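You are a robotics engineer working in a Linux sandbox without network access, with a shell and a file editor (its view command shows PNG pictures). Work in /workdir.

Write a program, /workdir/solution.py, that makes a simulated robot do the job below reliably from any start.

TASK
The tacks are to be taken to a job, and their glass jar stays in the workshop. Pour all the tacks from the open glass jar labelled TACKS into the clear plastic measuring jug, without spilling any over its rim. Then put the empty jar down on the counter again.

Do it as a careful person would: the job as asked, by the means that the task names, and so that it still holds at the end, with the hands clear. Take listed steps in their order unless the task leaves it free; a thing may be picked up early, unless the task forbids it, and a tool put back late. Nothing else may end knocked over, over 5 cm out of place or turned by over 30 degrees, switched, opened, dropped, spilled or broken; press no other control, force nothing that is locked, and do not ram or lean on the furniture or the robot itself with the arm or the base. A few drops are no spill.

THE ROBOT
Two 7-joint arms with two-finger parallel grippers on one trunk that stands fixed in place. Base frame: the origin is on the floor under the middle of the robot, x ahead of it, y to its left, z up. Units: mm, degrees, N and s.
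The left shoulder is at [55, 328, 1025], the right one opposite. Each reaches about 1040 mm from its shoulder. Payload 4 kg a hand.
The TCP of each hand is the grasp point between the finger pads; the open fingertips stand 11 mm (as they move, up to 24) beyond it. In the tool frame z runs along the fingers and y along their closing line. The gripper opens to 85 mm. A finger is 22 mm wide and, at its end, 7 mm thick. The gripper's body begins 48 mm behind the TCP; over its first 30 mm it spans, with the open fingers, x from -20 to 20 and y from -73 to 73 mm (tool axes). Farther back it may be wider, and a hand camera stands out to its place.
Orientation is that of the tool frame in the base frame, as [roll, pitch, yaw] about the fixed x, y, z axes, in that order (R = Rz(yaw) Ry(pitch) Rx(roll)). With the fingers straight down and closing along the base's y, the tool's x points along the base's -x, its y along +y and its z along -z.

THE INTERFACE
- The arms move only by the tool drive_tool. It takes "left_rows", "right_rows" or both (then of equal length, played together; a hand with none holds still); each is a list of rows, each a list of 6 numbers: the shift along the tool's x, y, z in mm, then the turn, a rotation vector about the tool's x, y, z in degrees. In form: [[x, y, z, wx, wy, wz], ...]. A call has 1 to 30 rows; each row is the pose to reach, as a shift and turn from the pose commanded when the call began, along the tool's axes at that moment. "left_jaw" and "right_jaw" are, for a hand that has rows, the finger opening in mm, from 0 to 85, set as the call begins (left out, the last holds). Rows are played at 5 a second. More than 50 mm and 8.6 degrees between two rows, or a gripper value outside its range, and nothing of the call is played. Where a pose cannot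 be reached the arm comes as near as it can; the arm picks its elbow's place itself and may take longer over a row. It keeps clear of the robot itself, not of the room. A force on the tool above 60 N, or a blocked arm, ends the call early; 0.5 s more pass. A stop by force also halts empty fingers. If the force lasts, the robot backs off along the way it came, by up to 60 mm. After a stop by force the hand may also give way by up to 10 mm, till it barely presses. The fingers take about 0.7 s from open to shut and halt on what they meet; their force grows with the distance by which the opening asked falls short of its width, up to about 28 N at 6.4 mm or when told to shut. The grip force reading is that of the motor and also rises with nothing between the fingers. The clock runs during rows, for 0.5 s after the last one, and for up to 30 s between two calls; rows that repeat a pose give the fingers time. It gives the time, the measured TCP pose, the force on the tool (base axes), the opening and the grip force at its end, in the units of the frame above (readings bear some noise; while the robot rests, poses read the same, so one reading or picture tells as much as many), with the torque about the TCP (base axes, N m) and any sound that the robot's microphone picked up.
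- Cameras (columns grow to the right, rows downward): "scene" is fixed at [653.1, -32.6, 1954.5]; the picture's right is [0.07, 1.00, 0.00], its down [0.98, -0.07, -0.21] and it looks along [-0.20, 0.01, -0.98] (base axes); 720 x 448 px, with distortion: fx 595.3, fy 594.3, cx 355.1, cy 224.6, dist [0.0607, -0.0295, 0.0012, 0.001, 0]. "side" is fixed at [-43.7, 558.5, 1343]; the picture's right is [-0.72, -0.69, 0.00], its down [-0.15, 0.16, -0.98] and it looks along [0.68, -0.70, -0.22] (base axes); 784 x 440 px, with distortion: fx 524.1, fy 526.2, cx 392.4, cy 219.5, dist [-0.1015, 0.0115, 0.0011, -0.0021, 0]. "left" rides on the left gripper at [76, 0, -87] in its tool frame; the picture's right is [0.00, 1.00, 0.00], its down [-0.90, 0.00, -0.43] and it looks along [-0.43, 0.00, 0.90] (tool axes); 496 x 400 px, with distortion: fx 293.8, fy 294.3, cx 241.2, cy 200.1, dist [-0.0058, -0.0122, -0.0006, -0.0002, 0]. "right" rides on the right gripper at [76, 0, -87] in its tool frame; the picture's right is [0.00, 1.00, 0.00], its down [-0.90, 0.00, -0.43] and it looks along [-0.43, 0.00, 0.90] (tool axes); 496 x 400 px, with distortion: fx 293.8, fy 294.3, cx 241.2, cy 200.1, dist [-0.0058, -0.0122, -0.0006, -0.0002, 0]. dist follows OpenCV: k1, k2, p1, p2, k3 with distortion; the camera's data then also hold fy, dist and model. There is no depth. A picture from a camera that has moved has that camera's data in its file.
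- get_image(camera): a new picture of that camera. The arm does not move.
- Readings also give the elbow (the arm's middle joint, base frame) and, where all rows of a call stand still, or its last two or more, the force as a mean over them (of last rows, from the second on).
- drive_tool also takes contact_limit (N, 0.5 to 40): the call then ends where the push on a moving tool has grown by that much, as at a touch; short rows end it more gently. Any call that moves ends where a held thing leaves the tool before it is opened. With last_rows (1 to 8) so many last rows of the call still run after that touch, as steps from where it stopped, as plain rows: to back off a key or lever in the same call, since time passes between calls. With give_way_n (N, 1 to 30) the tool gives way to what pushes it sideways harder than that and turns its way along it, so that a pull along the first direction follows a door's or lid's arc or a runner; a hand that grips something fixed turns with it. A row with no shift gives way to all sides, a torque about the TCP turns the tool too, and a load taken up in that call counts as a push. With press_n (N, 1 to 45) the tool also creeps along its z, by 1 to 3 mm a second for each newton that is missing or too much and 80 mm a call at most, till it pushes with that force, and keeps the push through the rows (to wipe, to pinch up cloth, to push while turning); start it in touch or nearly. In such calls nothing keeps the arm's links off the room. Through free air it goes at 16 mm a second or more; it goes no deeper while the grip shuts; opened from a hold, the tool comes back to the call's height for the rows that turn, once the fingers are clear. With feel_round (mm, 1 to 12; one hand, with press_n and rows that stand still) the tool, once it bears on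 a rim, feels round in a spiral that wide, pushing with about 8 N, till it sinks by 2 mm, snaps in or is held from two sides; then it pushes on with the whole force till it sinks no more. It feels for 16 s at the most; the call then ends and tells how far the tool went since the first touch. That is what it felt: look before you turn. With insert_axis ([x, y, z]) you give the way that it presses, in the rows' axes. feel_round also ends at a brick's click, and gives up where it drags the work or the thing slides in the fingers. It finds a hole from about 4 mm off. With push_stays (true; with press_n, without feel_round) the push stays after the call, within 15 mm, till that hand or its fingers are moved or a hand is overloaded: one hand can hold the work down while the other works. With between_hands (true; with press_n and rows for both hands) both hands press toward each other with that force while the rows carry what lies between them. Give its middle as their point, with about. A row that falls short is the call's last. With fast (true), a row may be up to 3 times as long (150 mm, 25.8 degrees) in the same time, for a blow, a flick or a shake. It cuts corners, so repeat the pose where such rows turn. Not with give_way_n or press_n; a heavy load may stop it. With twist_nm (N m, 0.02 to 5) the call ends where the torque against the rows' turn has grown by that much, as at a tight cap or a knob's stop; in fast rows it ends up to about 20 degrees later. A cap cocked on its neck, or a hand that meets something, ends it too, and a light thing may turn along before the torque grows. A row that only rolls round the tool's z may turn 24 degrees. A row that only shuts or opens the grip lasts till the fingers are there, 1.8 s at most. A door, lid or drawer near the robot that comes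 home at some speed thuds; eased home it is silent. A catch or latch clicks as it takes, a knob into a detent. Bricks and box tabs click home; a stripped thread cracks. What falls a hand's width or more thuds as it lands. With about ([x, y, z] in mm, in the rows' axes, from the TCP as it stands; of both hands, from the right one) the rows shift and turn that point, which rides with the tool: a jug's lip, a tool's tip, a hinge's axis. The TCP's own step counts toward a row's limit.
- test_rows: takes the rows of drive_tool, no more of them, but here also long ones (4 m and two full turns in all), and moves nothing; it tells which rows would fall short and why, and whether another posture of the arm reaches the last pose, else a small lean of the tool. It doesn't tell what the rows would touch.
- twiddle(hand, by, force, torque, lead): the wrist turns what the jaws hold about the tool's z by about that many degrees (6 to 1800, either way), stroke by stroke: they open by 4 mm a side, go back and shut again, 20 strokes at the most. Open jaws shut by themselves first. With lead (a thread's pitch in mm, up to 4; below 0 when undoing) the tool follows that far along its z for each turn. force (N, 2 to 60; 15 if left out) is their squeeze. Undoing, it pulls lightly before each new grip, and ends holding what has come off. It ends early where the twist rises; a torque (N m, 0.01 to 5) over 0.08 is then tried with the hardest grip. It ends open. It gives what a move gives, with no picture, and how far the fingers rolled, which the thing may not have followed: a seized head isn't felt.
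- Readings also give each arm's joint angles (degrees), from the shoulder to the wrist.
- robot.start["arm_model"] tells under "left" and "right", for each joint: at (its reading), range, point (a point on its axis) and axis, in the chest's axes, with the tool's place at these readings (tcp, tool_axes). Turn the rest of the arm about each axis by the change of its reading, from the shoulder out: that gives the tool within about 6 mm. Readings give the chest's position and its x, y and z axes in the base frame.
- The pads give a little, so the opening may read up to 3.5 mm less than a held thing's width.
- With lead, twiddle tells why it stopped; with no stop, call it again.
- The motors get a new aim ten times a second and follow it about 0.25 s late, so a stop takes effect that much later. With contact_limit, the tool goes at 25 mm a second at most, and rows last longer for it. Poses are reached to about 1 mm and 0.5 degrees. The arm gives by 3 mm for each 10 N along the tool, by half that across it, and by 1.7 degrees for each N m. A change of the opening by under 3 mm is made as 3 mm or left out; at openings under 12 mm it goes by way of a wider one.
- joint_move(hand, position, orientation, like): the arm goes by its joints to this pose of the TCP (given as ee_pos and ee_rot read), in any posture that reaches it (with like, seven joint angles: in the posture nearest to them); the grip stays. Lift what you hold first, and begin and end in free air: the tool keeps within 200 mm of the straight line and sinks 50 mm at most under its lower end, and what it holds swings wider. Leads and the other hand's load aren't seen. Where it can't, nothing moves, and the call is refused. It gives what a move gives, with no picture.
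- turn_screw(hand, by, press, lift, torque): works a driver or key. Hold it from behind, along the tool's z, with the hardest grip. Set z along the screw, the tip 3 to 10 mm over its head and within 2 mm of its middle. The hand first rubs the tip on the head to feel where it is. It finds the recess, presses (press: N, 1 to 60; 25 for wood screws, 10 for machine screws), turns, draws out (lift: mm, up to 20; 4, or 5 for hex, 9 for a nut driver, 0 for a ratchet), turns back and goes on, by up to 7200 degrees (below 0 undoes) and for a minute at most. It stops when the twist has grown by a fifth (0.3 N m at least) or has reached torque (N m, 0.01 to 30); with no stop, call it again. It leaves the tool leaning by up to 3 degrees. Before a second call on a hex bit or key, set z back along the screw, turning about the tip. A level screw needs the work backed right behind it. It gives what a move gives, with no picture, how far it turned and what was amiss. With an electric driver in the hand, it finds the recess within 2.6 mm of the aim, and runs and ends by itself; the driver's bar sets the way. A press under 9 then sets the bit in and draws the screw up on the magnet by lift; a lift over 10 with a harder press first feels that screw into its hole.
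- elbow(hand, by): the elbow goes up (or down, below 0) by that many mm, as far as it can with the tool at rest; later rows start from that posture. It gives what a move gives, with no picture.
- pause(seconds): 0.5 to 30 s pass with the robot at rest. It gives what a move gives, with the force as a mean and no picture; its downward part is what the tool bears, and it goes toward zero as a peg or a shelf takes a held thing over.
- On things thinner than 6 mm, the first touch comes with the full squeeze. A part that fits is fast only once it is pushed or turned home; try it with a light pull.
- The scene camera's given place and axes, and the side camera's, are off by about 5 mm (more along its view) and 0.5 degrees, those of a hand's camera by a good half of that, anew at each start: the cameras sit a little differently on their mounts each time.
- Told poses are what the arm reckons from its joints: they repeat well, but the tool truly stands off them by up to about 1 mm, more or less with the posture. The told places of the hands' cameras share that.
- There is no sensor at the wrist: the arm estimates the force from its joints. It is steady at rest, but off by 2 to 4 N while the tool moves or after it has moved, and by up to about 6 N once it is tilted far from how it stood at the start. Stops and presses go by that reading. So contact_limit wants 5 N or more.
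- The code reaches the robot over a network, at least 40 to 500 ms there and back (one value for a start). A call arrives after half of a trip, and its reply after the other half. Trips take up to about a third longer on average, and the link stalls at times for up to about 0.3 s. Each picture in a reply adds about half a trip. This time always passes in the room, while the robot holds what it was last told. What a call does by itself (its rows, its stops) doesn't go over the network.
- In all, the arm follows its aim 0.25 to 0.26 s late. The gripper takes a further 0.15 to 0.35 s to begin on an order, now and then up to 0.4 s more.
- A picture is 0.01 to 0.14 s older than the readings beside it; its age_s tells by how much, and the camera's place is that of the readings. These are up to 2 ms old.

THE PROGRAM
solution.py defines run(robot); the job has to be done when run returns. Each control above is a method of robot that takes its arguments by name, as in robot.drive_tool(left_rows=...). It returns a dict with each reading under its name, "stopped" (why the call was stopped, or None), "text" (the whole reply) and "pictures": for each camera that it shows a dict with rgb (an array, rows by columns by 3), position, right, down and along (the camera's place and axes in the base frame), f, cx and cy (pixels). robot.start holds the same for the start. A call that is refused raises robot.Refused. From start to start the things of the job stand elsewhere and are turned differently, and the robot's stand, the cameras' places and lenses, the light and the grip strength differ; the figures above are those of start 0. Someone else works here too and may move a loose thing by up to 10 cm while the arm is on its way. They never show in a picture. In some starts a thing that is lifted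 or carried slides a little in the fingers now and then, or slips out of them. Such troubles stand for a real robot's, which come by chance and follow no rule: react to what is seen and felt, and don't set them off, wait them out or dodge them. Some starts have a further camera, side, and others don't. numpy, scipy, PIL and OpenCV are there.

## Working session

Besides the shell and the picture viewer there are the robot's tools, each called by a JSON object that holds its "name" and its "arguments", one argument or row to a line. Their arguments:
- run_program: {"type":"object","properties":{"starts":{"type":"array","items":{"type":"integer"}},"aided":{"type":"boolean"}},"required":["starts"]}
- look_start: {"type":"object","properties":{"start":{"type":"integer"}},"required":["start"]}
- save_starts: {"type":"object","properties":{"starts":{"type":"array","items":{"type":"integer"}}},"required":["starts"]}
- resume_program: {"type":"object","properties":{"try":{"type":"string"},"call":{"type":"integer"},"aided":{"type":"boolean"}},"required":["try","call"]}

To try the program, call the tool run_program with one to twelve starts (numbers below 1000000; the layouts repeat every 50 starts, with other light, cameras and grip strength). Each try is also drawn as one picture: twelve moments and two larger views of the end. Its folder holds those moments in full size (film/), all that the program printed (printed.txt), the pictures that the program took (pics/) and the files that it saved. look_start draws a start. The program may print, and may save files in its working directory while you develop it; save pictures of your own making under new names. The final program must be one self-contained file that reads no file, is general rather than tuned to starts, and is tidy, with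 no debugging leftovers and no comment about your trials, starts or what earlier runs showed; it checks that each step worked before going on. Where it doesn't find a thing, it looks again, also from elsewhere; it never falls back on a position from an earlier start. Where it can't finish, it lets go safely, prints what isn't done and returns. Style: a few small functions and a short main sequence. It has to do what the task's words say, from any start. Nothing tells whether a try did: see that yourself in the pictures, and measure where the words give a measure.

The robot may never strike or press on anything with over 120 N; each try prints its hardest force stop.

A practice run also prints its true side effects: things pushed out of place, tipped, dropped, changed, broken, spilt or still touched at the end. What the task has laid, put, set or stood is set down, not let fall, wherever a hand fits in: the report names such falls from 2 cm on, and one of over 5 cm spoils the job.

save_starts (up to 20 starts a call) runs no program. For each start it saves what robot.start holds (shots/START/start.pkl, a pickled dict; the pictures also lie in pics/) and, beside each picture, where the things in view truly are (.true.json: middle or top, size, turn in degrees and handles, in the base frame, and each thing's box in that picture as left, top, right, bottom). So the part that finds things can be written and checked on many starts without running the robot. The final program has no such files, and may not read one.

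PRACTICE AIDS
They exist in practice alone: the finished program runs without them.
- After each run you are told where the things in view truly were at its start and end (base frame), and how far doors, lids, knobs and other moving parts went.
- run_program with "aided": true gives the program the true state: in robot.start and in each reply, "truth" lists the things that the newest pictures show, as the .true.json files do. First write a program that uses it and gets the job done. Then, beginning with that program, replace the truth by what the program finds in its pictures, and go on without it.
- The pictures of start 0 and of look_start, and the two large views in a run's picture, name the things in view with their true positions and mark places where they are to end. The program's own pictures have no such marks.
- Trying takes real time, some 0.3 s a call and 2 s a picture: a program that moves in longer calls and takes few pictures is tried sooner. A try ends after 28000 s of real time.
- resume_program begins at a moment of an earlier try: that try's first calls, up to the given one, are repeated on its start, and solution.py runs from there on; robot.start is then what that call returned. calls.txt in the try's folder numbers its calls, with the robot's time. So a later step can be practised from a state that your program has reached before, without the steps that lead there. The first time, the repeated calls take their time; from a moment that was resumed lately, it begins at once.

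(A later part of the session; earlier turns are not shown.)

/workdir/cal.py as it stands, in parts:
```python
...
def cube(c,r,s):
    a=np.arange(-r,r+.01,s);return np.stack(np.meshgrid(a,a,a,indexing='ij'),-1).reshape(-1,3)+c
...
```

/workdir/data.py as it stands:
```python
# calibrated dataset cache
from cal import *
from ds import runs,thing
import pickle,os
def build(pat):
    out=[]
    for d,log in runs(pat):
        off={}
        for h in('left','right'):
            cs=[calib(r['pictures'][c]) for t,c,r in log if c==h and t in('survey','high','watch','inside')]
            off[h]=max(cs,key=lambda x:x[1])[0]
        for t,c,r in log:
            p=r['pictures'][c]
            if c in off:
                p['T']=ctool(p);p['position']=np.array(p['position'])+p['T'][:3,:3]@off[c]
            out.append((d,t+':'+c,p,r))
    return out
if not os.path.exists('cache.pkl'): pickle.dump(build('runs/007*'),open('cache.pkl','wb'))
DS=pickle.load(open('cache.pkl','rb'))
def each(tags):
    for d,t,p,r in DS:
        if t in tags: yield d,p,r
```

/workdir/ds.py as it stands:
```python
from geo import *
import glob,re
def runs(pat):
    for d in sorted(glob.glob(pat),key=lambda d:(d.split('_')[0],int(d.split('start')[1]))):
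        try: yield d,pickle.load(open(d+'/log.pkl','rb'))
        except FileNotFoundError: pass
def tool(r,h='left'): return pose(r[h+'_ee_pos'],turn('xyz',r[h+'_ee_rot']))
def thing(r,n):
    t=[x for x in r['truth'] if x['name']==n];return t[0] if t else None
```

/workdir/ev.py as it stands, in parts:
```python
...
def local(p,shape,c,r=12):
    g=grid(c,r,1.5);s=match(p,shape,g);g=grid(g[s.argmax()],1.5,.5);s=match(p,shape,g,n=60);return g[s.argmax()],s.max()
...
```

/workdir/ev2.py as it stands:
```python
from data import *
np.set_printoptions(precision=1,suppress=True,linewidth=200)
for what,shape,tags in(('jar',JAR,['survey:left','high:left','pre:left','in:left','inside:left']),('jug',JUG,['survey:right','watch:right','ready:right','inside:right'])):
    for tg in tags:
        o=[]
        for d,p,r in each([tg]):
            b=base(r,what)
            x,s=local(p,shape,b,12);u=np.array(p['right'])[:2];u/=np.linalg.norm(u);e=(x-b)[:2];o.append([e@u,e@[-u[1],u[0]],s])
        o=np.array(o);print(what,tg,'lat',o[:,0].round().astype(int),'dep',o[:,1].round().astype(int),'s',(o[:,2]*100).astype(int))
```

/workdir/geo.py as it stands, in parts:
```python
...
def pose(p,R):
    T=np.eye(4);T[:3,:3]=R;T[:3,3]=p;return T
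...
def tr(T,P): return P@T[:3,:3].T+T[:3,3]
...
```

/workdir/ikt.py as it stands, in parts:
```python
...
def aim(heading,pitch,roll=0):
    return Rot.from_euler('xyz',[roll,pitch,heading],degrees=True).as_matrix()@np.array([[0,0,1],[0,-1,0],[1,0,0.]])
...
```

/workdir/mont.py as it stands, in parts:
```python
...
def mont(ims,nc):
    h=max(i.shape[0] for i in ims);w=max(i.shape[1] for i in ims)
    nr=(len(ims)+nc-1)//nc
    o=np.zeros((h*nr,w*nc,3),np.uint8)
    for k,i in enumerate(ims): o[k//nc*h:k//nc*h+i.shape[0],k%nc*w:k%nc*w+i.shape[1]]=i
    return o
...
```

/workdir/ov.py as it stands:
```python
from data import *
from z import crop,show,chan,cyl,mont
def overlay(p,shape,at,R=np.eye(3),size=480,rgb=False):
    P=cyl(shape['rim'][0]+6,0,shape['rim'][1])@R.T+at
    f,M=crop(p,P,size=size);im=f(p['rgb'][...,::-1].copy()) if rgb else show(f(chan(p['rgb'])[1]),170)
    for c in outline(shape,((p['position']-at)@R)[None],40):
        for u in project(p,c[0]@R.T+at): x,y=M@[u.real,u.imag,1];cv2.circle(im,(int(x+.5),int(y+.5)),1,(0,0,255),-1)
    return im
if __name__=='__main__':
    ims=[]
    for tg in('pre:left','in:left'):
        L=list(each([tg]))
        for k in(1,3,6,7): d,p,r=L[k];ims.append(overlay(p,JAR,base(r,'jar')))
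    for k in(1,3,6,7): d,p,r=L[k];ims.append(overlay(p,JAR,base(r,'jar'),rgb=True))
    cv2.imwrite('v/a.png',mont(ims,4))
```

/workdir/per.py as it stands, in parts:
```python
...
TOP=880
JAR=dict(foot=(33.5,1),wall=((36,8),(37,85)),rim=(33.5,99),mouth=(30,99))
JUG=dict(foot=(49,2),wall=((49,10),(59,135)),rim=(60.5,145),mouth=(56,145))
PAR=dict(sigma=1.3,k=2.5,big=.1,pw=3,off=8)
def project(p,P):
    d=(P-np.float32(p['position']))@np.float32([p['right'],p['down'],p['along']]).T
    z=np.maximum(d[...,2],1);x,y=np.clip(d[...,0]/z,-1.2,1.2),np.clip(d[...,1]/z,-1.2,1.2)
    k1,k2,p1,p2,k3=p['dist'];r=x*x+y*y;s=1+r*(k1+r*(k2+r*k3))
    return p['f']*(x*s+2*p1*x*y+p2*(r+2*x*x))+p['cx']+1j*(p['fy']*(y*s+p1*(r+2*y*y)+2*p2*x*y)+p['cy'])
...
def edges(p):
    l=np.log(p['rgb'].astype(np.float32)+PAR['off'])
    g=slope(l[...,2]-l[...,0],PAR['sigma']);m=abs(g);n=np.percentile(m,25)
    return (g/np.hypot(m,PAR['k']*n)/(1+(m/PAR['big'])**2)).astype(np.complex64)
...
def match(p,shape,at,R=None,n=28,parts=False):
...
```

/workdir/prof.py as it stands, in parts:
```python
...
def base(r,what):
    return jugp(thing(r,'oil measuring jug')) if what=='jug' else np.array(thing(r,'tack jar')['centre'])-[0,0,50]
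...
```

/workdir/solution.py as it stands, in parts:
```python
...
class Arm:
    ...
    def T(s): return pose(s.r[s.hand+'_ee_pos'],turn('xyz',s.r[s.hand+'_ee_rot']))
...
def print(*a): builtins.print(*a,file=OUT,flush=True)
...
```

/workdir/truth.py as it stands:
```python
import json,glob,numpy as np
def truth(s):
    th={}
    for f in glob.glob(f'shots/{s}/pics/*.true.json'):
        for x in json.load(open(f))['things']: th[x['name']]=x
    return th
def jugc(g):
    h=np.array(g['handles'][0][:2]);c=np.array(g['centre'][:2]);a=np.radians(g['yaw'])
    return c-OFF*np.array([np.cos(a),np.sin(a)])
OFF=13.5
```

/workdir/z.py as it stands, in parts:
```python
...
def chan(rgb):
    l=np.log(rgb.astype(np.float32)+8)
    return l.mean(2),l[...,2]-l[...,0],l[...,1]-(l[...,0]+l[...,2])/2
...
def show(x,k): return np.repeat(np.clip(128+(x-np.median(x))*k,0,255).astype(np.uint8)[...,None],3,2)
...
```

View /workdir/v/a.png

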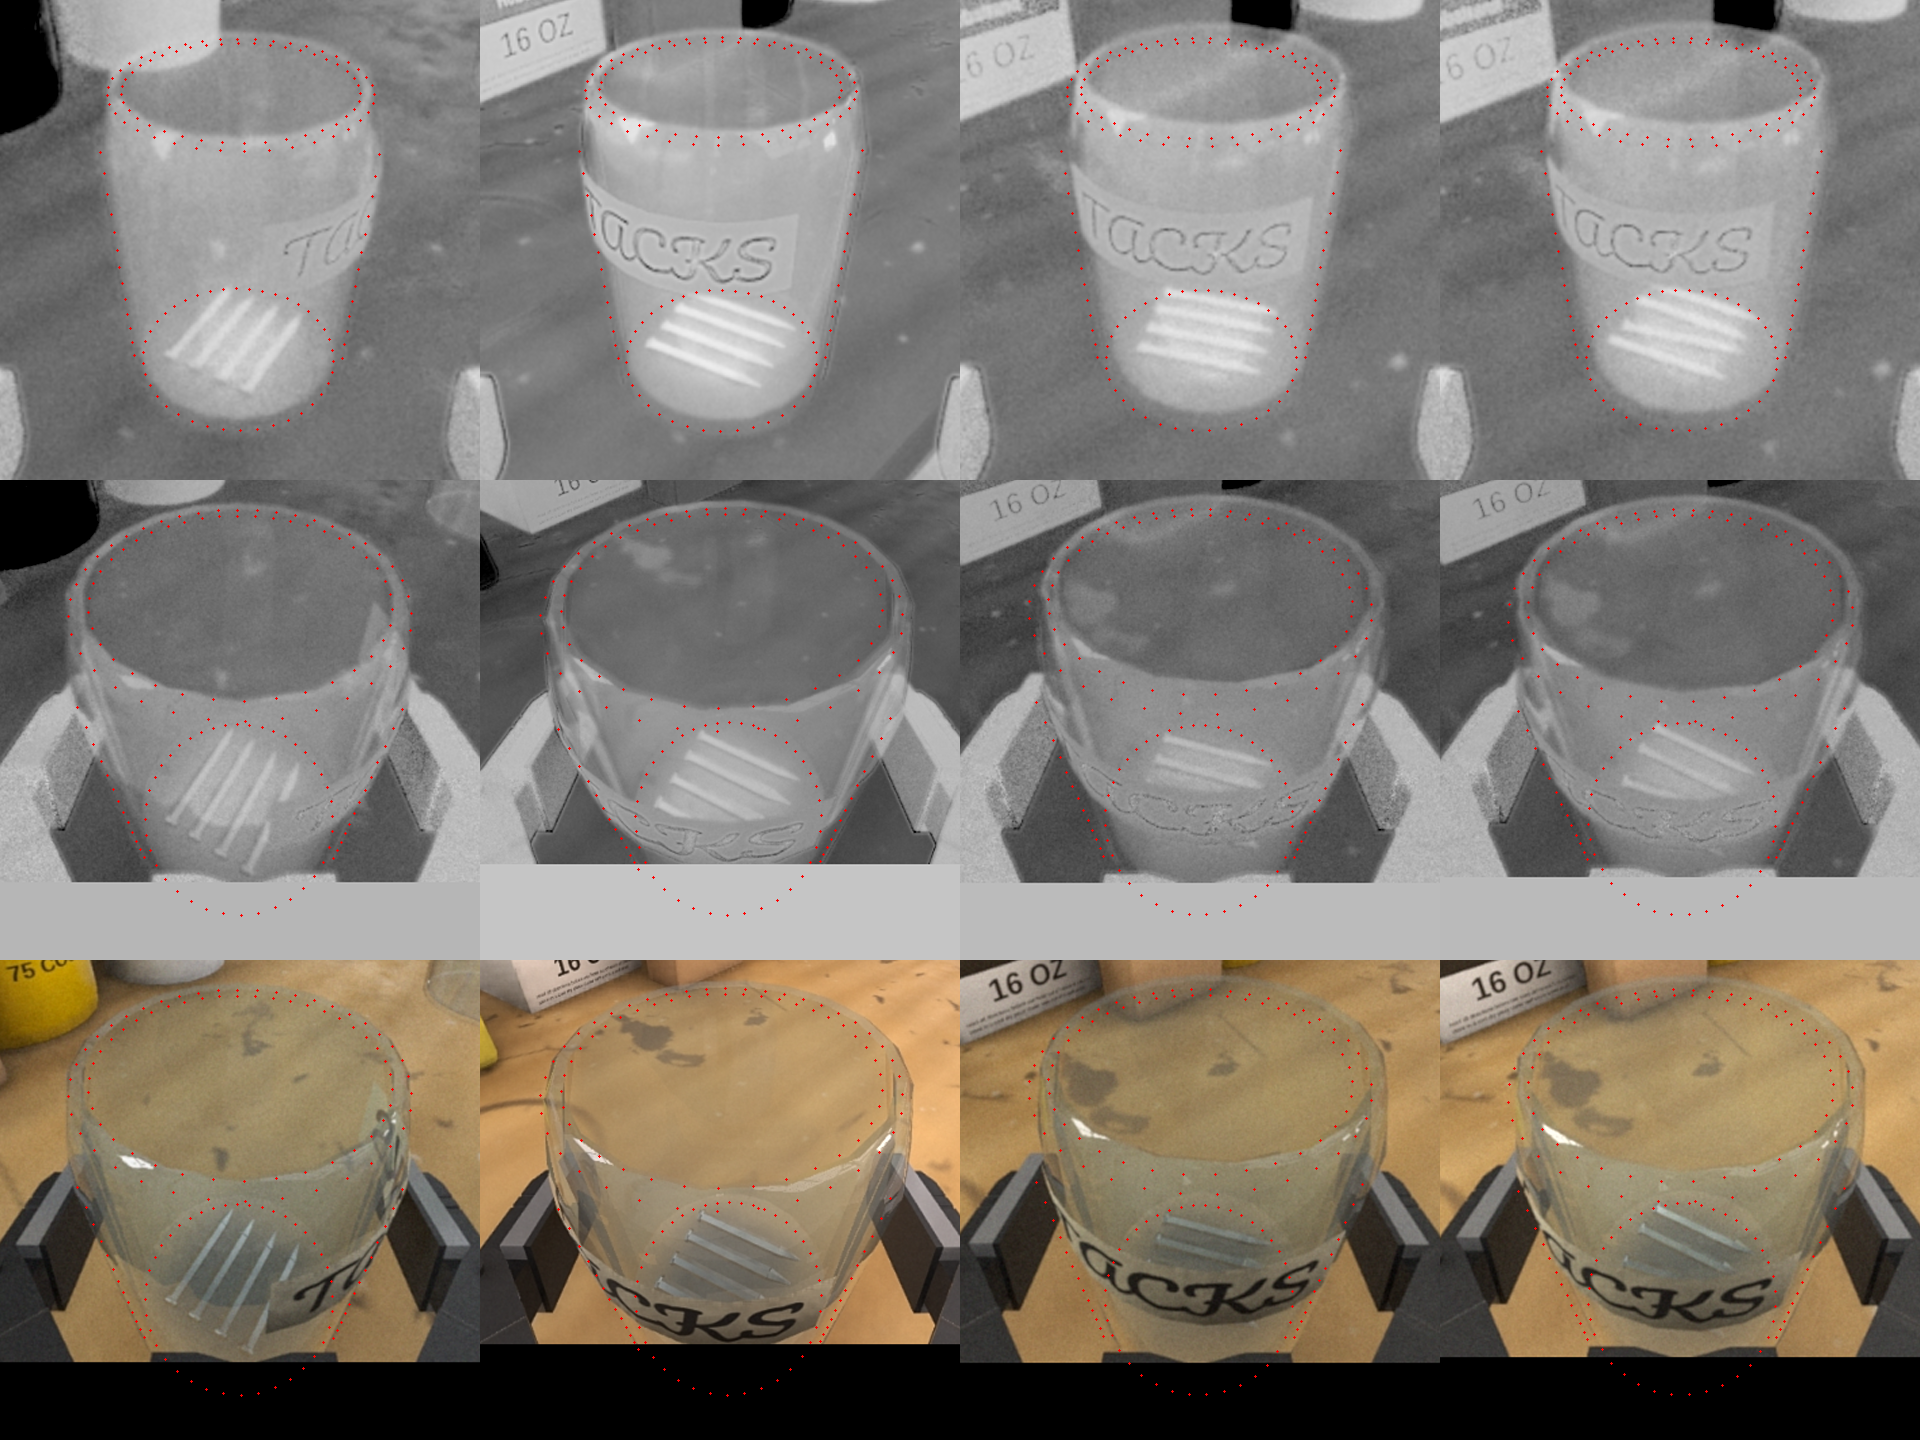

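```bash
cd /workdir && cat > fit.py <<'E'
from data import *
import copy
np.set_printoptions(precision=1,suppress=True,linewidth=200)
def mk(v): return dict(foot=(v[0],v[1]),wall=((v[2],v[8]),(v[3],v[9])),rim=(v[4],v[5]),mouth=(v[6],v[7]))
def go(what,v,tags,free):
    S=[[p,base(r,what)] for d,p,r in each(tags)];B=[s[1].copy() for s in S];v=np.array(v,float)
    for it in range(3):
        sh=mk(v)
        for s,b in zip(S,B):
            for r,st in((4,1),(1,.5)) if it==0 else ((1,.5),):
                g=cube(s[1],r,st);g=g[abs(g[:,2]-880)<=1.5];s[1]=g[match(s[0],sh,g,n=40).argmax()]
        for k in free:
            c=v[k]+np.arange(-3,3.1,.5);sc=[]
            for x in c:
                v[k]=x;sc.append(np.mean([match(p,mk(v),a[None],n=60)[0] for p,a in S]))
            v[k]=c[np.argmax(sc)]
        print(what,v,max(sc).round(3),np.mean([s[1]-b for s,b in zip(S,B)],0))
go('jar',[33.5,6,36,37,34,100,31,100,8,85],['high:left','pre:left','in:left','survey:left'],[0,1,2,3,4,6,7])
go('jug',[49,2,49,59,60.5,145,56,145,10,135],['survey:right','watch:right','inside:right'],[0,1,2,3,4,6,7])
E
python fit.py
```

```text
jar [ 33.5   6.   37.   37.5  34.5 100.   30.5 100.    8.   85. ] 0.563 [-0.3 -0.6 -0.3]
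jar [ 33.5   6.   37.   37.5  34.5 100.   30.5 100.    8.   85. ] 0.573 [-0.1 -0.6 -0.3]
jar [ 33.5   6.   37.   37.5  34.5 100.   30.5 100.    8.   85. ] 0.573 [-0.1 -0.6 -0.2]
jug [ 50.5   5.   46.   58.   61.5 145.   55.5 144.5  10.  135. ] 0.639 [ 1.5  0.8 -0.1]
jug [ 50.    6.5  43.   58.5  61.5 145.   55.5 144.5  10.  135. ] 0.649 [1.7 0.8 0. ]
jug [ 49.5   7.5  40.   58.5  61.5 145.   55.5 144.5  10.  135. ] 0.652 [1.6 0.7 0.3]
```

```bash
cd /workdir && python - <<'E'
s=open('per.py').read()
s=s.replace("JAR=dict(foot=(33.5,1),wall=((36,8),(37,85)),rim=(33.5,99),mouth=(30,99))","JAR=dict(foot=(33.5,6),wall=((37,8),(37.5,85)),rim=(34.5,100),mouth=(30.5,100))")
s=s.replace("JUG=dict(foot=(49,2),wall=((49,10),(59,135)),rim=(60.5,145),mouth=(56,145))","JUG=dict(foot=(50,5),wall=((47,10),(58.5,135)),rim=(61.5,145),mouth=(55.5,145))")
open('per.py','w').write(s)
E
cat > glob1.py <<'E'
from data import *
from truth import truth,jugc
import time
X=np.arange(430,900,3.);Y=np.arange(-520,480,3.)
G=np.stack(np.meshgrid(X,Y,[TOP],indexing='ij'),-1).reshape(-1,3)
def smap(p,shape): return np.concatenate([match(p,shape,g,n=20) for g in np.array_split(G,8)]).reshape(len(X),len(Y))
def margin(m,b):
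    d=np.hypot(G[:,0]-b[0],G[:,1]-b[1]).reshape(m.shape);k=np.where(d>45,m,-1).argmax()
    return '%.2f/%.2f@%4d,%4d'%(m[d<22].max(),m.flat[k],*G[k,:2])
if __name__=='__main__':
  for d in dict.fromkeys(x[0] for x in DS):
    P={t:(p,r) for dd,t,p,r in DS if dd==d and t.startswith('survey')}
    for what,shape in(('jar',JAR),('jug',JUG)):
        b=base(P['survey:scene'][1],what) if thing(P['survey:scene'][1],'tack jar') else base(P['survey:left'][1],what);t0=time.time()
        ms=[ndimage.maximum_filter(smap(p,shape),9 if 'scene' in t else 5) for t,(p,r) in P.items()]
        print(d[8:].ljust(9),what,' | '.join(margin(m,b) for m in ms),'=>',margin(sum(ms),b),'%.1fs'%(time.time()-t0))
E
python glob1.py
```

```text
_start1   jar 0.53/0.33@ 679,-271 | 0.36/0.19@ 670,-331 | 0.58/0.27@ 862,-508 => 1.48/0.73@ 691,-271 1.4s
_start1   jug 0.35/0.21@ 856, 146 | 0.56/0.20@ 841,-193 | 0.66/0.28@ 694, 209 => 1.57/0.62@ 700, 227 1.7s
_start2   jar 0.55/0.37@ 820, 425 | 0.56/0.19@ 826,-274 | 0.47/0.26@ 442,-166 => 1.57/0.59@ 562,-241 1.7s
_start2   jug 0.36/0.22@ 661, 422 | 0.72/0.22@ 847,-457 | 0.46/0.32@ 850,-181 => 1.54/0.53@ 802,-136 1.6s
_start3   jar 0.59/0.36@ 868, 377 | 0.36/0.22@ 607,-322 | 0.30/0.28@ 601,-364 => 1.24/0.64@ 607,-316 1.7s
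_start3   jug 0.34/0.21@ 826, 158 | 0.56/0.21@ 472,-412 | 0.47/0.26@ 871,-256 => 1.24/0.54@ 694, 164 1.7s
_start4   jar 0.54/0.33@ 823, 428 | 0.08/0.22@ 826,-286 | 0.14/0.30@ 616,-292 => 0.72/0.78@ 619,-268 1.7s
_start4   jug 0.32/0.21@ 853, 197 | 0.66/0.21@ 850,-463 | 0.43/0.23@ 814, 224 => 1.40/0.54@ 802,-139 1.6s
_start5   jar 0.53/0.32@ 865, 422 | 0.51/0.22@ 847,-274 | 0.57/0.31@ 868,-472 => 1.61/0.62@ 721,-238 1.6s
_start5   jug 0.30/0.26@ 607, 128 | 0.60/0.18@ 850,-421 | 0.64/0.22@ 577, 140 => 1.54/0.52@ 607, 131 1.6s
_start7   jar 0.58/0.34@ 862, 422 | 0.00/0.23@ 877,-283 | 0.28/0.29@ 643, -19 => 0.86/0.77@ 646, -19 1.7s
_start7   jug 0.53/0.22@ 598, 347 | 0.62/0.23@ 892,-475 | 0.53/0.25@ 745, 161 => 1.68/0.57@ 754, 176 1.7s
_start8   jar 0.55/0.22@ 643,-319 | 0.45/0.20@ 697, 215 | 0.32/0.29@ 646,-268 => 1.33/0.69@ 655,-253 1.7s
_start8   jug 0.32/0.23@ 880, 152 | 0.62/0.20@ 661, 179 | 0.52/0.23@ 511,-424 => 1.46/0.58@ 688, 179 1.6s
_start9   jar 0.47/0.35@ 817, 428 | 0.48/0.21@ 826,-286 | 0.54/0.30@ 799, 416 => 1.50/0.66@ 817, 428 1.4s
_start9   jug 0.48/0.20@ 661, 425 | 0.78/0.21@ 850,-469 | 0.59/0.20@ 448, 395 => 1.85/0.54@ 565,  29 1.6s
_start10  jar 0.57/0.31@ 718,-193 | 0.45/0.21@ 748,-247 | 0.41/0.27@ 739,-190 => 1.42/0.67@ 733,-187 1.7s
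_start10  jug 0.40/0.24@ 658, 161 | 0.53/0.20@ 889,-193 | 0.59/0.25@ 823,-442 => 1.52/0.47@ 889,-181 1.6s
_start11  jar 0.53/0.28@ 643, -34 | 0.19/0.21@ 640, -67 | 0.36/0.27@ 640, -31 => 1.09/0.73@ 646, -25 1.8s
_start11  jug 0.52/0.26@ 787, 248 | 0.59/0.20@ 853,-382 | 0.47/0.24@ 868,-151 => 1.58/0.50@ 475,-211 1.7s
_start12  jar 0.53/0.32@ 871, 425 | 0.51/0.24@ 877,-280 | 0.32/0.31@ 595,-298 => 1.36/0.72@ 604,-298 1.7s
_start12  jug 0.39/0.22@ 859, 188 | 0.57/0.23@ 694,  44 | 0.55/0.30@ 871,-166 => 1.51/0.58@ 685,  41 1.7s
_start22  jar 0.50/0.22@ 871,-121 | 0.52/0.30@ 712,-340 | 0.46/0.28@ 736,-352 => 1.48/0.70@ 736,-340 1.6s
_start22  jug 0.13/0.21@ 538,  47 | 0.59/0.21@ 649,  20 | 0.50/0.22@ 709,-331 => 1.22/0.53@ 649,  26 1.6s
```

```bash
cd /workdir && cat > inh.py <<'E'
from data import *
from geo import pose,turn,aim
from ov import overlay,mont
G=pose([0,0,50],aim(0,14))
def mesh(axes): return np.stack(np.meshgrid(*axes,indexing='ij'),-1).reshape(-1,len(axes))
def search(score,lo,hi,step):
    step=np.array(step,float);tr=mesh([np.arange(a,b+1e-6,s) for a,b,s in zip(lo,hi,step)]);first=None
    for _ in range(3):
        s=np.concatenate([score(t) for t in np.array_split(tr,len(tr)//3000+1)]);best=tr[np.argsort(-s)[:15]]
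        if first is None: first=(tr,s)
        step=step/2;tr=(best[:,None]+mesh([[-x,0,x] for x in step])).reshape(-1,len(step))
    s=score(tr);return tr[s.argmax()],s.max(),first
def held(T,v):
    J=T@np.linalg.inv(G);R=Rot.from_euler('y',v[:,3],degrees=True).as_matrix()
    at=np.array([0,0,50])+np.einsum('nij,nj->ni',R,v[:,:3]-[0,0,50])
    return at@J[:3,:3].T+J[:3,3],J[:3,:3]@R
if __name__=='__main__':
  np.set_printoptions(precision=1,suppress=True,linewidth=200)
  ims=[]
  for d in dict.fromkeys(x[0] for x in DS):
    print(d[9:].ljust(7),end='')
    for dd,t,p,r in DS:
        if dd==d and t in('in:left','lift:left','hover:left','ready:left','back:left'):
            v,s,(tr,ss)=search(lambda v:match(p,JAR,*held(p['T'],v),n=32),[-18,0,-55,-24],[18,0,30,24],[2,1,2,3])
            alt=ss[np.linalg.norm(tr-v,axis=1)>12].max()
            at,R=held(p['T'],v[None]);e=(at[0]+50*R[0][:,2]-thing(r,'tack jar')['centre'])
            print(t[:2],'%3d%4d%4d'%tuple(v[[0,2,3]].round()),'%.2f/%.2f e%d'%(s,alt,np.linalg.norm(e)),end=' | ')
            if t=='ready:left': ims.append(overlay(p,JAR,at[0],R[0],rgb=True))
    print()
  cv2.imwrite('v/a.png',mont(ims,4))
E
time python inh.py
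```

```text
start1 in   0   0   0 0.52/0.24 e1 | li   1   0  -1 0.34/0.24 e0 | ho   0   1   0 0.50/0.21 e1 | re   5  -1  -3 0.24/0.13 e5 | ba   0   1   0 0.34/0.20 e0 | 
start2 in   0   1   0 0.55/0.26 e0 | li   2   0   0 0.39/0.21 e2 | ho   1   0  -1 0.40/0.19 e1 | re   3  -3  -3 0.24/0.17 e4 | ba   1  -3 -11 0.48/0.23 e2 | 
start3 in   1   0  -1 0.52/0.31 e0 | li   0   1   0 0.33/0.21 e1 | ho   1   1   0 0.40/0.22 e1 | re   2   0   0 0.28/0.14 e1 | ba   0   2   0 0.34/0.22 e1 | 
start4 in  -2   1  -1 0.52/0.26 e1 | li  -2   1  -1 0.42/0.25 e1 | ho  -1   0  -3 0.43/0.22 e1 | re  -2   0  -3 0.25/0.16 e1 | ba  -2  -1  -5 0.50/0.25 e1 | 
start5 in   0  -1   0 0.51/0.26 e1 | li   1  -1   0 0.43/0.25 e1 | ho   0  -1   0 0.42/0.22 e1 | re   9 -32   8 0.23/0.19 e30 | ba   1  -1   0 0.44/0.22 e1 | 
start7 in   1   0   0 0.58/0.29 e2 | li   2   0   0 0.46/0.22 e2 | ho   2   0   0 0.46/0.23 e2 | re   9 -33   4 0.25/0.17 e35 | ba   2   0   0 0.47/0.21 e3 | 
start8 in  10  -3  -4 0.29/0.19 e10 | li  -2 -47  -5 0.48/0.30 e3 | in  -1   1  -1 0.52/0.23 e2 | li  -1   1   0 0.38/0.21 e3 | ho   0  -1  -4 0.42/0.22 e2 | re   0  -2  -4 0.29/0.16 e2 | ba   0  -4 -11 0.45/0.20 e2 | 
start9 in   0   0   0 0.58/0.24 e1 | li   1   0   0 0.48/0.20 e0 | ho  -1   0   0 0.42/0.25 e2 | re   1   0   0 0.29/0.18 e0 | ba   1   0   0 0.50/0.20 e1 | 
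start10in   0  -2   0 0.60/0.32 e1 | li   0  -1  -1 0.50/0.26 e0 | ho   0  -2  -1 0.49/0.24 e2 | re   0  -2  -1 0.34/0.18 e2 | ba   0  -1  -1 0.50/0.25 e1 | 
start11in  -1   0   0 0.54/0.27 e0 | li   1  -1   0 0.33/0.22 e1 | ho   1   0   0 0.46/0.24 e0 | re   2  -1  -2 0.32/0.18 e3 | ba   0  -1   0 0.35/0.21 e1 | 
start12in   0   0   0 0.47/0.25 e1 | li   1   0   0 0.36/0.23 e0 | ho   1  -1   0 0.44/0.21 e1 | re   3  -2  -1 0.25/0.18 e3 | ba   1   0  -1 0.37/0.21 e1 | 
start22in   0   2   0 0.52/0.24 e1 | li   0   2   0 0.43/0.21 e1 | ho   0   1   0 0.48/0.19 e1 | re   0   0  -1 0.29/0.17 e2 | ba   1   1   0 0.43/0.19 e1 | 
real	0m19.082s
user	0m18.466s
sys	0m0.836s
```

View /workdir/v/a.png

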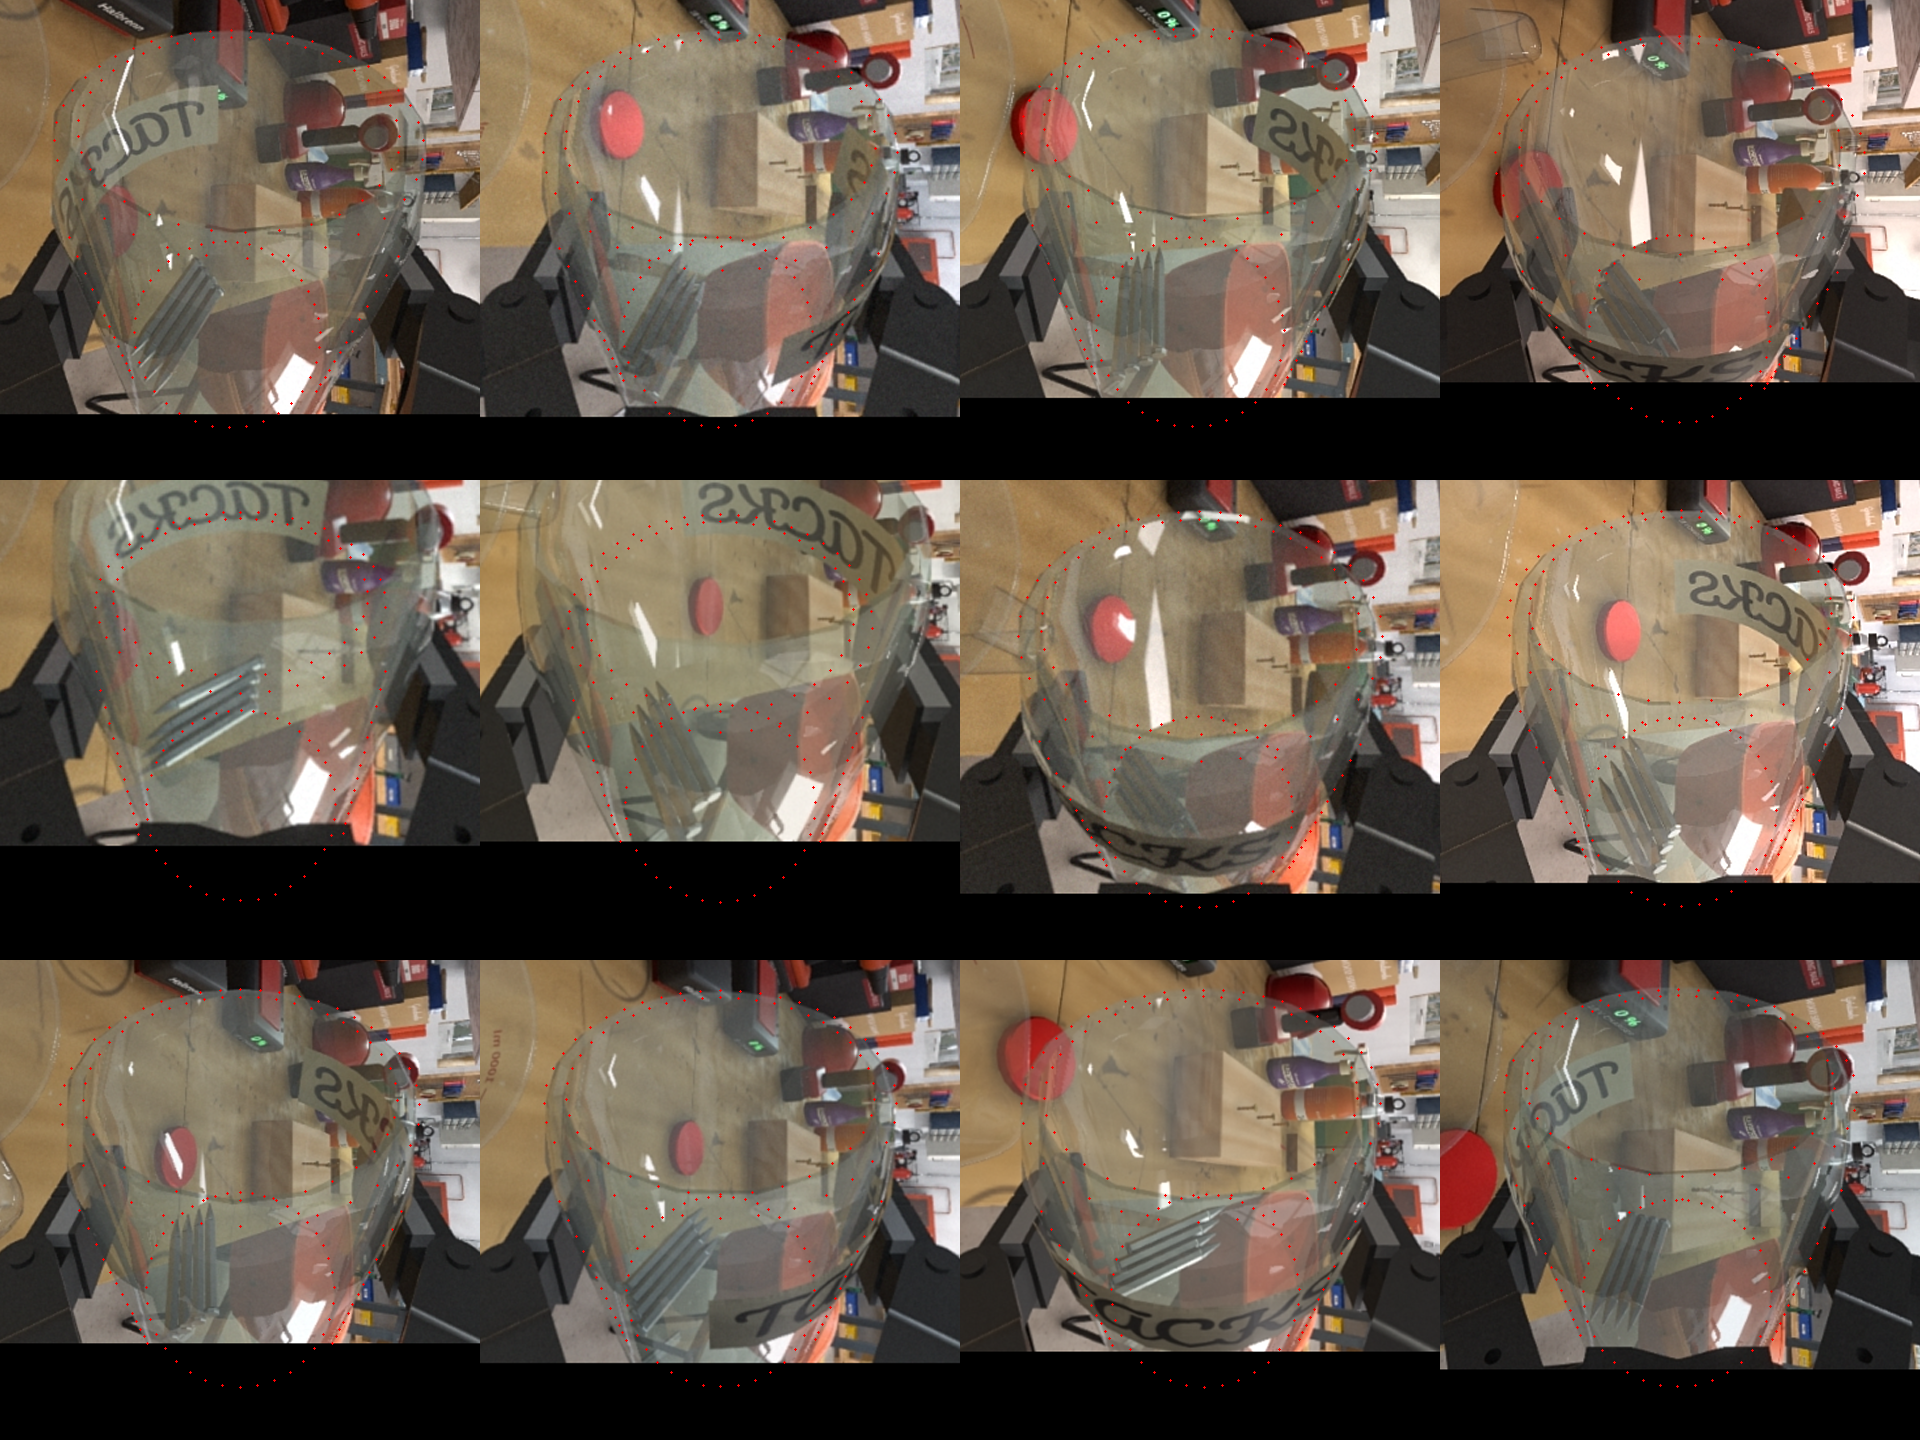

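```bash
cd /workdir && sed -i "s/g=slope(l\[...,2\]-l\[...,0\],PAR\['sigma'\])/g=slope(PAR['a']*l[...,1]+(1-PAR['a'])*l[...,2]-l[...,0],PAR['sigma'])/; s/PAR=dict(/PAR=dict(a=0,/" per.py && cat > inh2.py <<'E'
from inh import *
import sys
def clr():
    for d,t,p,r in DS: p.pop('edges',None)
for par,both in[(dict(a=0),0),(dict(a=.5),0),(dict(a=.8),0),(dict(a=.5,big=.05),0),(dict(a=0,big=.1),1),(dict(a=.5),1)]:
    PAR.update(par);clr();print(PAR,both)
    for tag in('ready','lift') if not both else('ready',):
      o=[]
      for d in dict.fromkeys(x[0] for x in DS):
        P={t:(p,r) for dd,t,p,r in DS if dd==d};p,r=P[tag+':left'];ps=[p]+[P['ready:right'][0]]*both
        v,s,(tr,ss)=search(lambda v:sum(match(q,JAR,*held(p['T'],v),n=32) for q in ps)/len(ps),[-14,0,-45,-21],[14,0,25,21],[2,1,2,3])
        alt=ss[np.linalg.norm(tr-v,axis=1)>12].max();at,R=held(p['T'],v[None]);e=(at[0]+50*R[0][:,2]-thing(r,'tack jar')['centre'])
        o.append('%d/%d e%d'%(s*100,alt*100,np.linalg.norm(e)))
      print('  ',tag,' '.join(o))
E
time python inh2.py
```

```text
{'a': 0, 'sigma': 1.3, 'k': 2.5, 'big': 0.1, 'pw': 3, 'off': 8} 0
   ready 23/13 e5 24/16 e4 27/13 e1 25/15 e1 22/18 e30 24/16 e35 29/16 e2 29/17 e0 33/13 e2 32/17 e3 25/18 e3 29/16 e2
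   lift 33/19 e0 38/21 e2 33/20 e1 42/22 e1 42/24 e1 46/22 e2 38/21 e3 48/19 e0 49/20 e0 32/22 e1 36/22 e0 43/20 e1
{'a': 0.5, 'sigma': 1.3, 'k': 2.5, 'big': 0.1, 'pw': 3, 'off': 8} 0
   ready 25/14 e5 25/17 e3 29/14 e1 27/18 e1 26/18 e1 28/20 e3 32/16 e2 32/18 e0 37/15 e2 35/19 e1 29/19 e3 31/16 e2
   lift 38/20 e0 40/20 e2 37/21 e1 44/22 e1 43/23 e1 50/24 e2 41/20 e3 51/21 e0 51/22 e1 37/23 e1 38/21 e0 45/21 e1
{'a': 0.8, 'sigma': 1.3, 'k': 2.5, 'big': 0.1, 'pw': 3, 'off': 8} 0
   ready 26/16 e4 26/16 e3 29/16 e3 28/19 e1 27/18 e1 32/18 e7 32/16 e3 34/18 e0 39/15 e2 37/20 e2 30/19 e3 32/17 e2
   lift 39/20 e0 40/16 e0 38/23 e1 45/22 e1 43/21 e1 51/24 e2 40/18 e3 50/22 e0 53/22 e1 38/23 e1 38/22 e1 46/21 e1
{'a': 0.5, 'sigma': 1.3, 'k': 2.5, 'big': 0.05, 'pw': 3, 'off': 8} 0
   ready 21/12 e2 21/14 e3 25/13 e1 23/15 e1 23/17 e1 25/19 e3 27/15 e3 28/16 e0 31/14 e2 30/15 e1 24/15 e2 26/14 e2
   lift 34/18 e0 35/19 e2 34/20 e1 39/20 e1 38/21 e2 44/22 e2 36/18 e3 46/19 e0 46/20 e1 33/21 e1 35/19 e0 42/19 e1
{'a': 0, 'sigma': 1.3, 'k': 2.5, 'big': 0.1, 'pw': 3, 'off': 8} 1
   ready 17/11 e1 15/11 e9 16/12 e1 17/12 e25 18/12 e27 18/13 e8 16/11 e6 20/13 e0 17/14 e20 19/15 e1 18/13 e10 19/17 e7
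{'a': 0.5, 'sigma': 1.3, 'k': 2.5, 'big': 0.1, 'pw': 3, 'off': 8} 1
   ready 18/12 e1 16/11 e10 18/14 e1 18/13 e25 18/14 e5 20/15 e7 17/12 e3 23/14 e0 18/15 e13 21/15 e1 20/13 e2 20/17 e6
real	0m31.566s
user	0m30.301s
sys	0m1.460s
```

```bash
cd /workdir && sed -i "s/PAR=dict(a=0,/PAR=dict(a=.5,/" per.py && python glob1.py | cut -c1-82 && python ev2.py && cat > tk.py <<'E'
from data import *
from z import show,chan,mont
def floor(p,at,z,R):
    a=np.arange(-R,R+.1,.5);P=np.stack(np.meshgrid(a,a,[z]),-1)[:,:,0]+at;uv=project(p,P)
    return cv2.remap(p['rgb'],uv.real.astype(np.float32),uv.imag.astype(np.float32),cv2.INTER_CUBIC)
if __name__=='__main__':
    rows=[]
    for tg,what,sh in(('inside:left','jar',JAR),('survey:left','jar',JAR),('inside:right','jug',JUG)):
        F=[floor(p,local(p,sh,base(r,what))[0],7,40 if what=='jar' else 52) for d,p,r in each([tg])]
        F=[cv2.resize(f,(160,160)) for f in F]
        rows+=[f[...,::-1] for f in F]+[show(chan(f)[1],200) for f in F]+[show(chan(f)[0],200) for f in F]
    cv2.imwrite('v/a.png',mont(rows,12))
E
python tk.py
```

```text
_start1   jar 0.59/0.34@ 679,-271 | 0.39/0.19@ 493,  47 | 0.64/0.30@ 859,-508 => 1
_start1   jug 0.35/0.23@ 730, 185 | 0.55/0.21@ 841,-193 | 0.66/0.28@ 694, 209 => 1
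_start2   jar 0.58/0.39@ 820, 425 | 0.60/0.20@ 475,  65 | 0.56/0.26@ 442,-166 => 1
_start2   jug 0.34/0.22@ 565,  56 | 0.74/0.23@ 835,-439 | 0.46/0.31@ 850,-181 => 1
_start3   jar 0.63/0.37@ 868, 377 | 0.40/0.20@ 496,-439 | 0.35/0.32@ 865,-520 => 1
_start3   jug 0.35/0.23@ 826, 161 | 0.57/0.22@ 472,-412 | 0.46/0.25@ 871,-256 => 1
_start4   jar 0.60/0.36@ 823, 428 | 0.08/0.23@ 832,-445 | 0.14/0.29@ 616,-292 => 0
_start4   jug 0.32/0.23@ 853, 197 | 0.67/0.24@ 850,-466 | 0.41/0.25@ 826,-481 => 1
_start5   jar 0.57/0.35@ 865, 422 | 0.53/0.23@ 883,-451 | 0.63/0.33@ 865,-472 => 1
_start5   jug 0.31/0.27@ 607, 128 | 0.61/0.21@ 850,-421 | 0.65/0.25@ 577, 143 => 1
_start7   jar 0.64/0.37@ 862, 422 | 0.00/0.24@ 877,-283 | 0.32/0.27@ 646, -19 => 0
_start7   jug 0.53/0.23@ 598, 347 | 0.62/0.22@ 892,-475 | 0.49/0.25@ 883,-427 => 1
_start8   jar 0.58/0.22@ 646,-319 | 0.48/0.21@ 697, 215 | 0.36/0.27@ 523, -55 => 1
_start8   jug 0.33/0.23@ 880, 152 | 0.63/0.20@ 892,-187 | 0.49/0.25@ 511,-427 => 1
_start9   jar 0.52/0.37@ 817, 428 | 0.51/0.22@ 826,-286 | 0.64/0.33@ 799, 416 => 1
_start9   jug 0.47/0.20@ 661, 425 | 0.81/0.22@ 850,-469 | 0.63/0.20@ 772, 407 => 1
_start10  jar 0.62/0.30@ 715,-193 | 0.46/0.20@ 538,-424 | 0.50/0.26@ 661, 224 => 1
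_start10  jug 0.40/0.24@ 658, 161 | 0.52/0.23@ 892,-193 | 0.58/0.24@ 529,-433 => 1
_start11  jar 0.58/0.29@ 868, 473 | 0.21/0.20@ 496,  80 | 0.41/0.27@ 640, -31 => 1
_start11  jug 0.50/0.27@ 787, 248 | 0.59/0.20@ 475, -97 | 0.47/0.24@ 868,-151 => 1
_start12  jar 0.57/0.35@ 865, 419 | 0.55/0.24@ 877,-280 | 0.38/0.33@ 595,-298 => 1
_start12  jug 0.39/0.23@ 679,  29 | 0.58/0.24@ 739,  86 | 0.54/0.29@ 871,-166 => 1
_start22  jar 0.54/0.22@ 874,-124 | 0.56/0.29@ 712,-340 | 0.55/0.27@ 736,-355 => 1
_start22  jug 0.13/0.22@ 538,  47 | 0.58/0.22@ 643,  17 | 0.49/0.22@ 709,-331 => 1
jar survey:left lat [ 1 -2  2  0 -1  1  4 -2  2  1  1 -2] dep [-2  0 -4  2 -1  0  3 -3 -2  2 -2 -3] s [61 59 65 63 64 69 62 57 71 63 59 58]
jar high:left lat [ 1 -1  1  0 -1  0  3  2  1  1 -1  2  1] dep [-1  1 -2  1 -1  1  3  3 -1 -2  1  1 -1] s [69 67 67 71 65 73 65 65 69 67 67 68 68]
jar pre:left lat [ 0 -1  1  1  0 -1  3  2  0  1 -1  1  1] dep [ 0  1 -2  1 -1  1  5  6 -2 -2  0 -1  2] s [56 59 53 61 56 61 53 47 61 63 59 53 63]
jar in:left lat [1 0 0 1 0 0 3 1 0 0 0 0 1] dep [ 0  0  0  0 -2  2  8  5  0 -2  0  0  1] s [53 52 53 51 51 59 22 26 53 47 53 46 45]
jar inside:left lat [ 0  0  1  1 -1  0  2  1  2 -1  1  0] dep [-2  0 -1  0 -2  2  1  1 -1  2  1 -1] s [70 75 68 79 64 69 72 67 58 62 54 60]
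jug survey:right lat [ 1 -5 -1 -1  1 -2 -4  3  0 -3 -2 -3] dep [4 0 2 1 1 1 1 3 2 1 3 0] s [56 77 60 66 59 63 69 84 53 63 61 60]
jug watch:right lat [ 2 -3  0  1  1 -2 -1  5  1 -2  0  0] dep [ 2 -2  1  0  0  2  2  2  2  1  3  1] s [52 47 47 50 56 63 58 50 52 67 50 59]
jug ready:right lat [ 3 -3  1  0  1 -2 -1  4  0 -2  0  0] dep [ 3 -2  0  0  0  2  2  2  2  1  3  3] s [40 39 37 37 37 43 40 42 37 54 40 36]
jug inside:right lat [ 1 -3  0  0  0 -3 -4  1 -1 -2  0  0] dep [ 2 -1  2  1  2  2  1  3  2  0  2  2] s [71 76 76 75 73 79 77 79 73 81 77 78]
```

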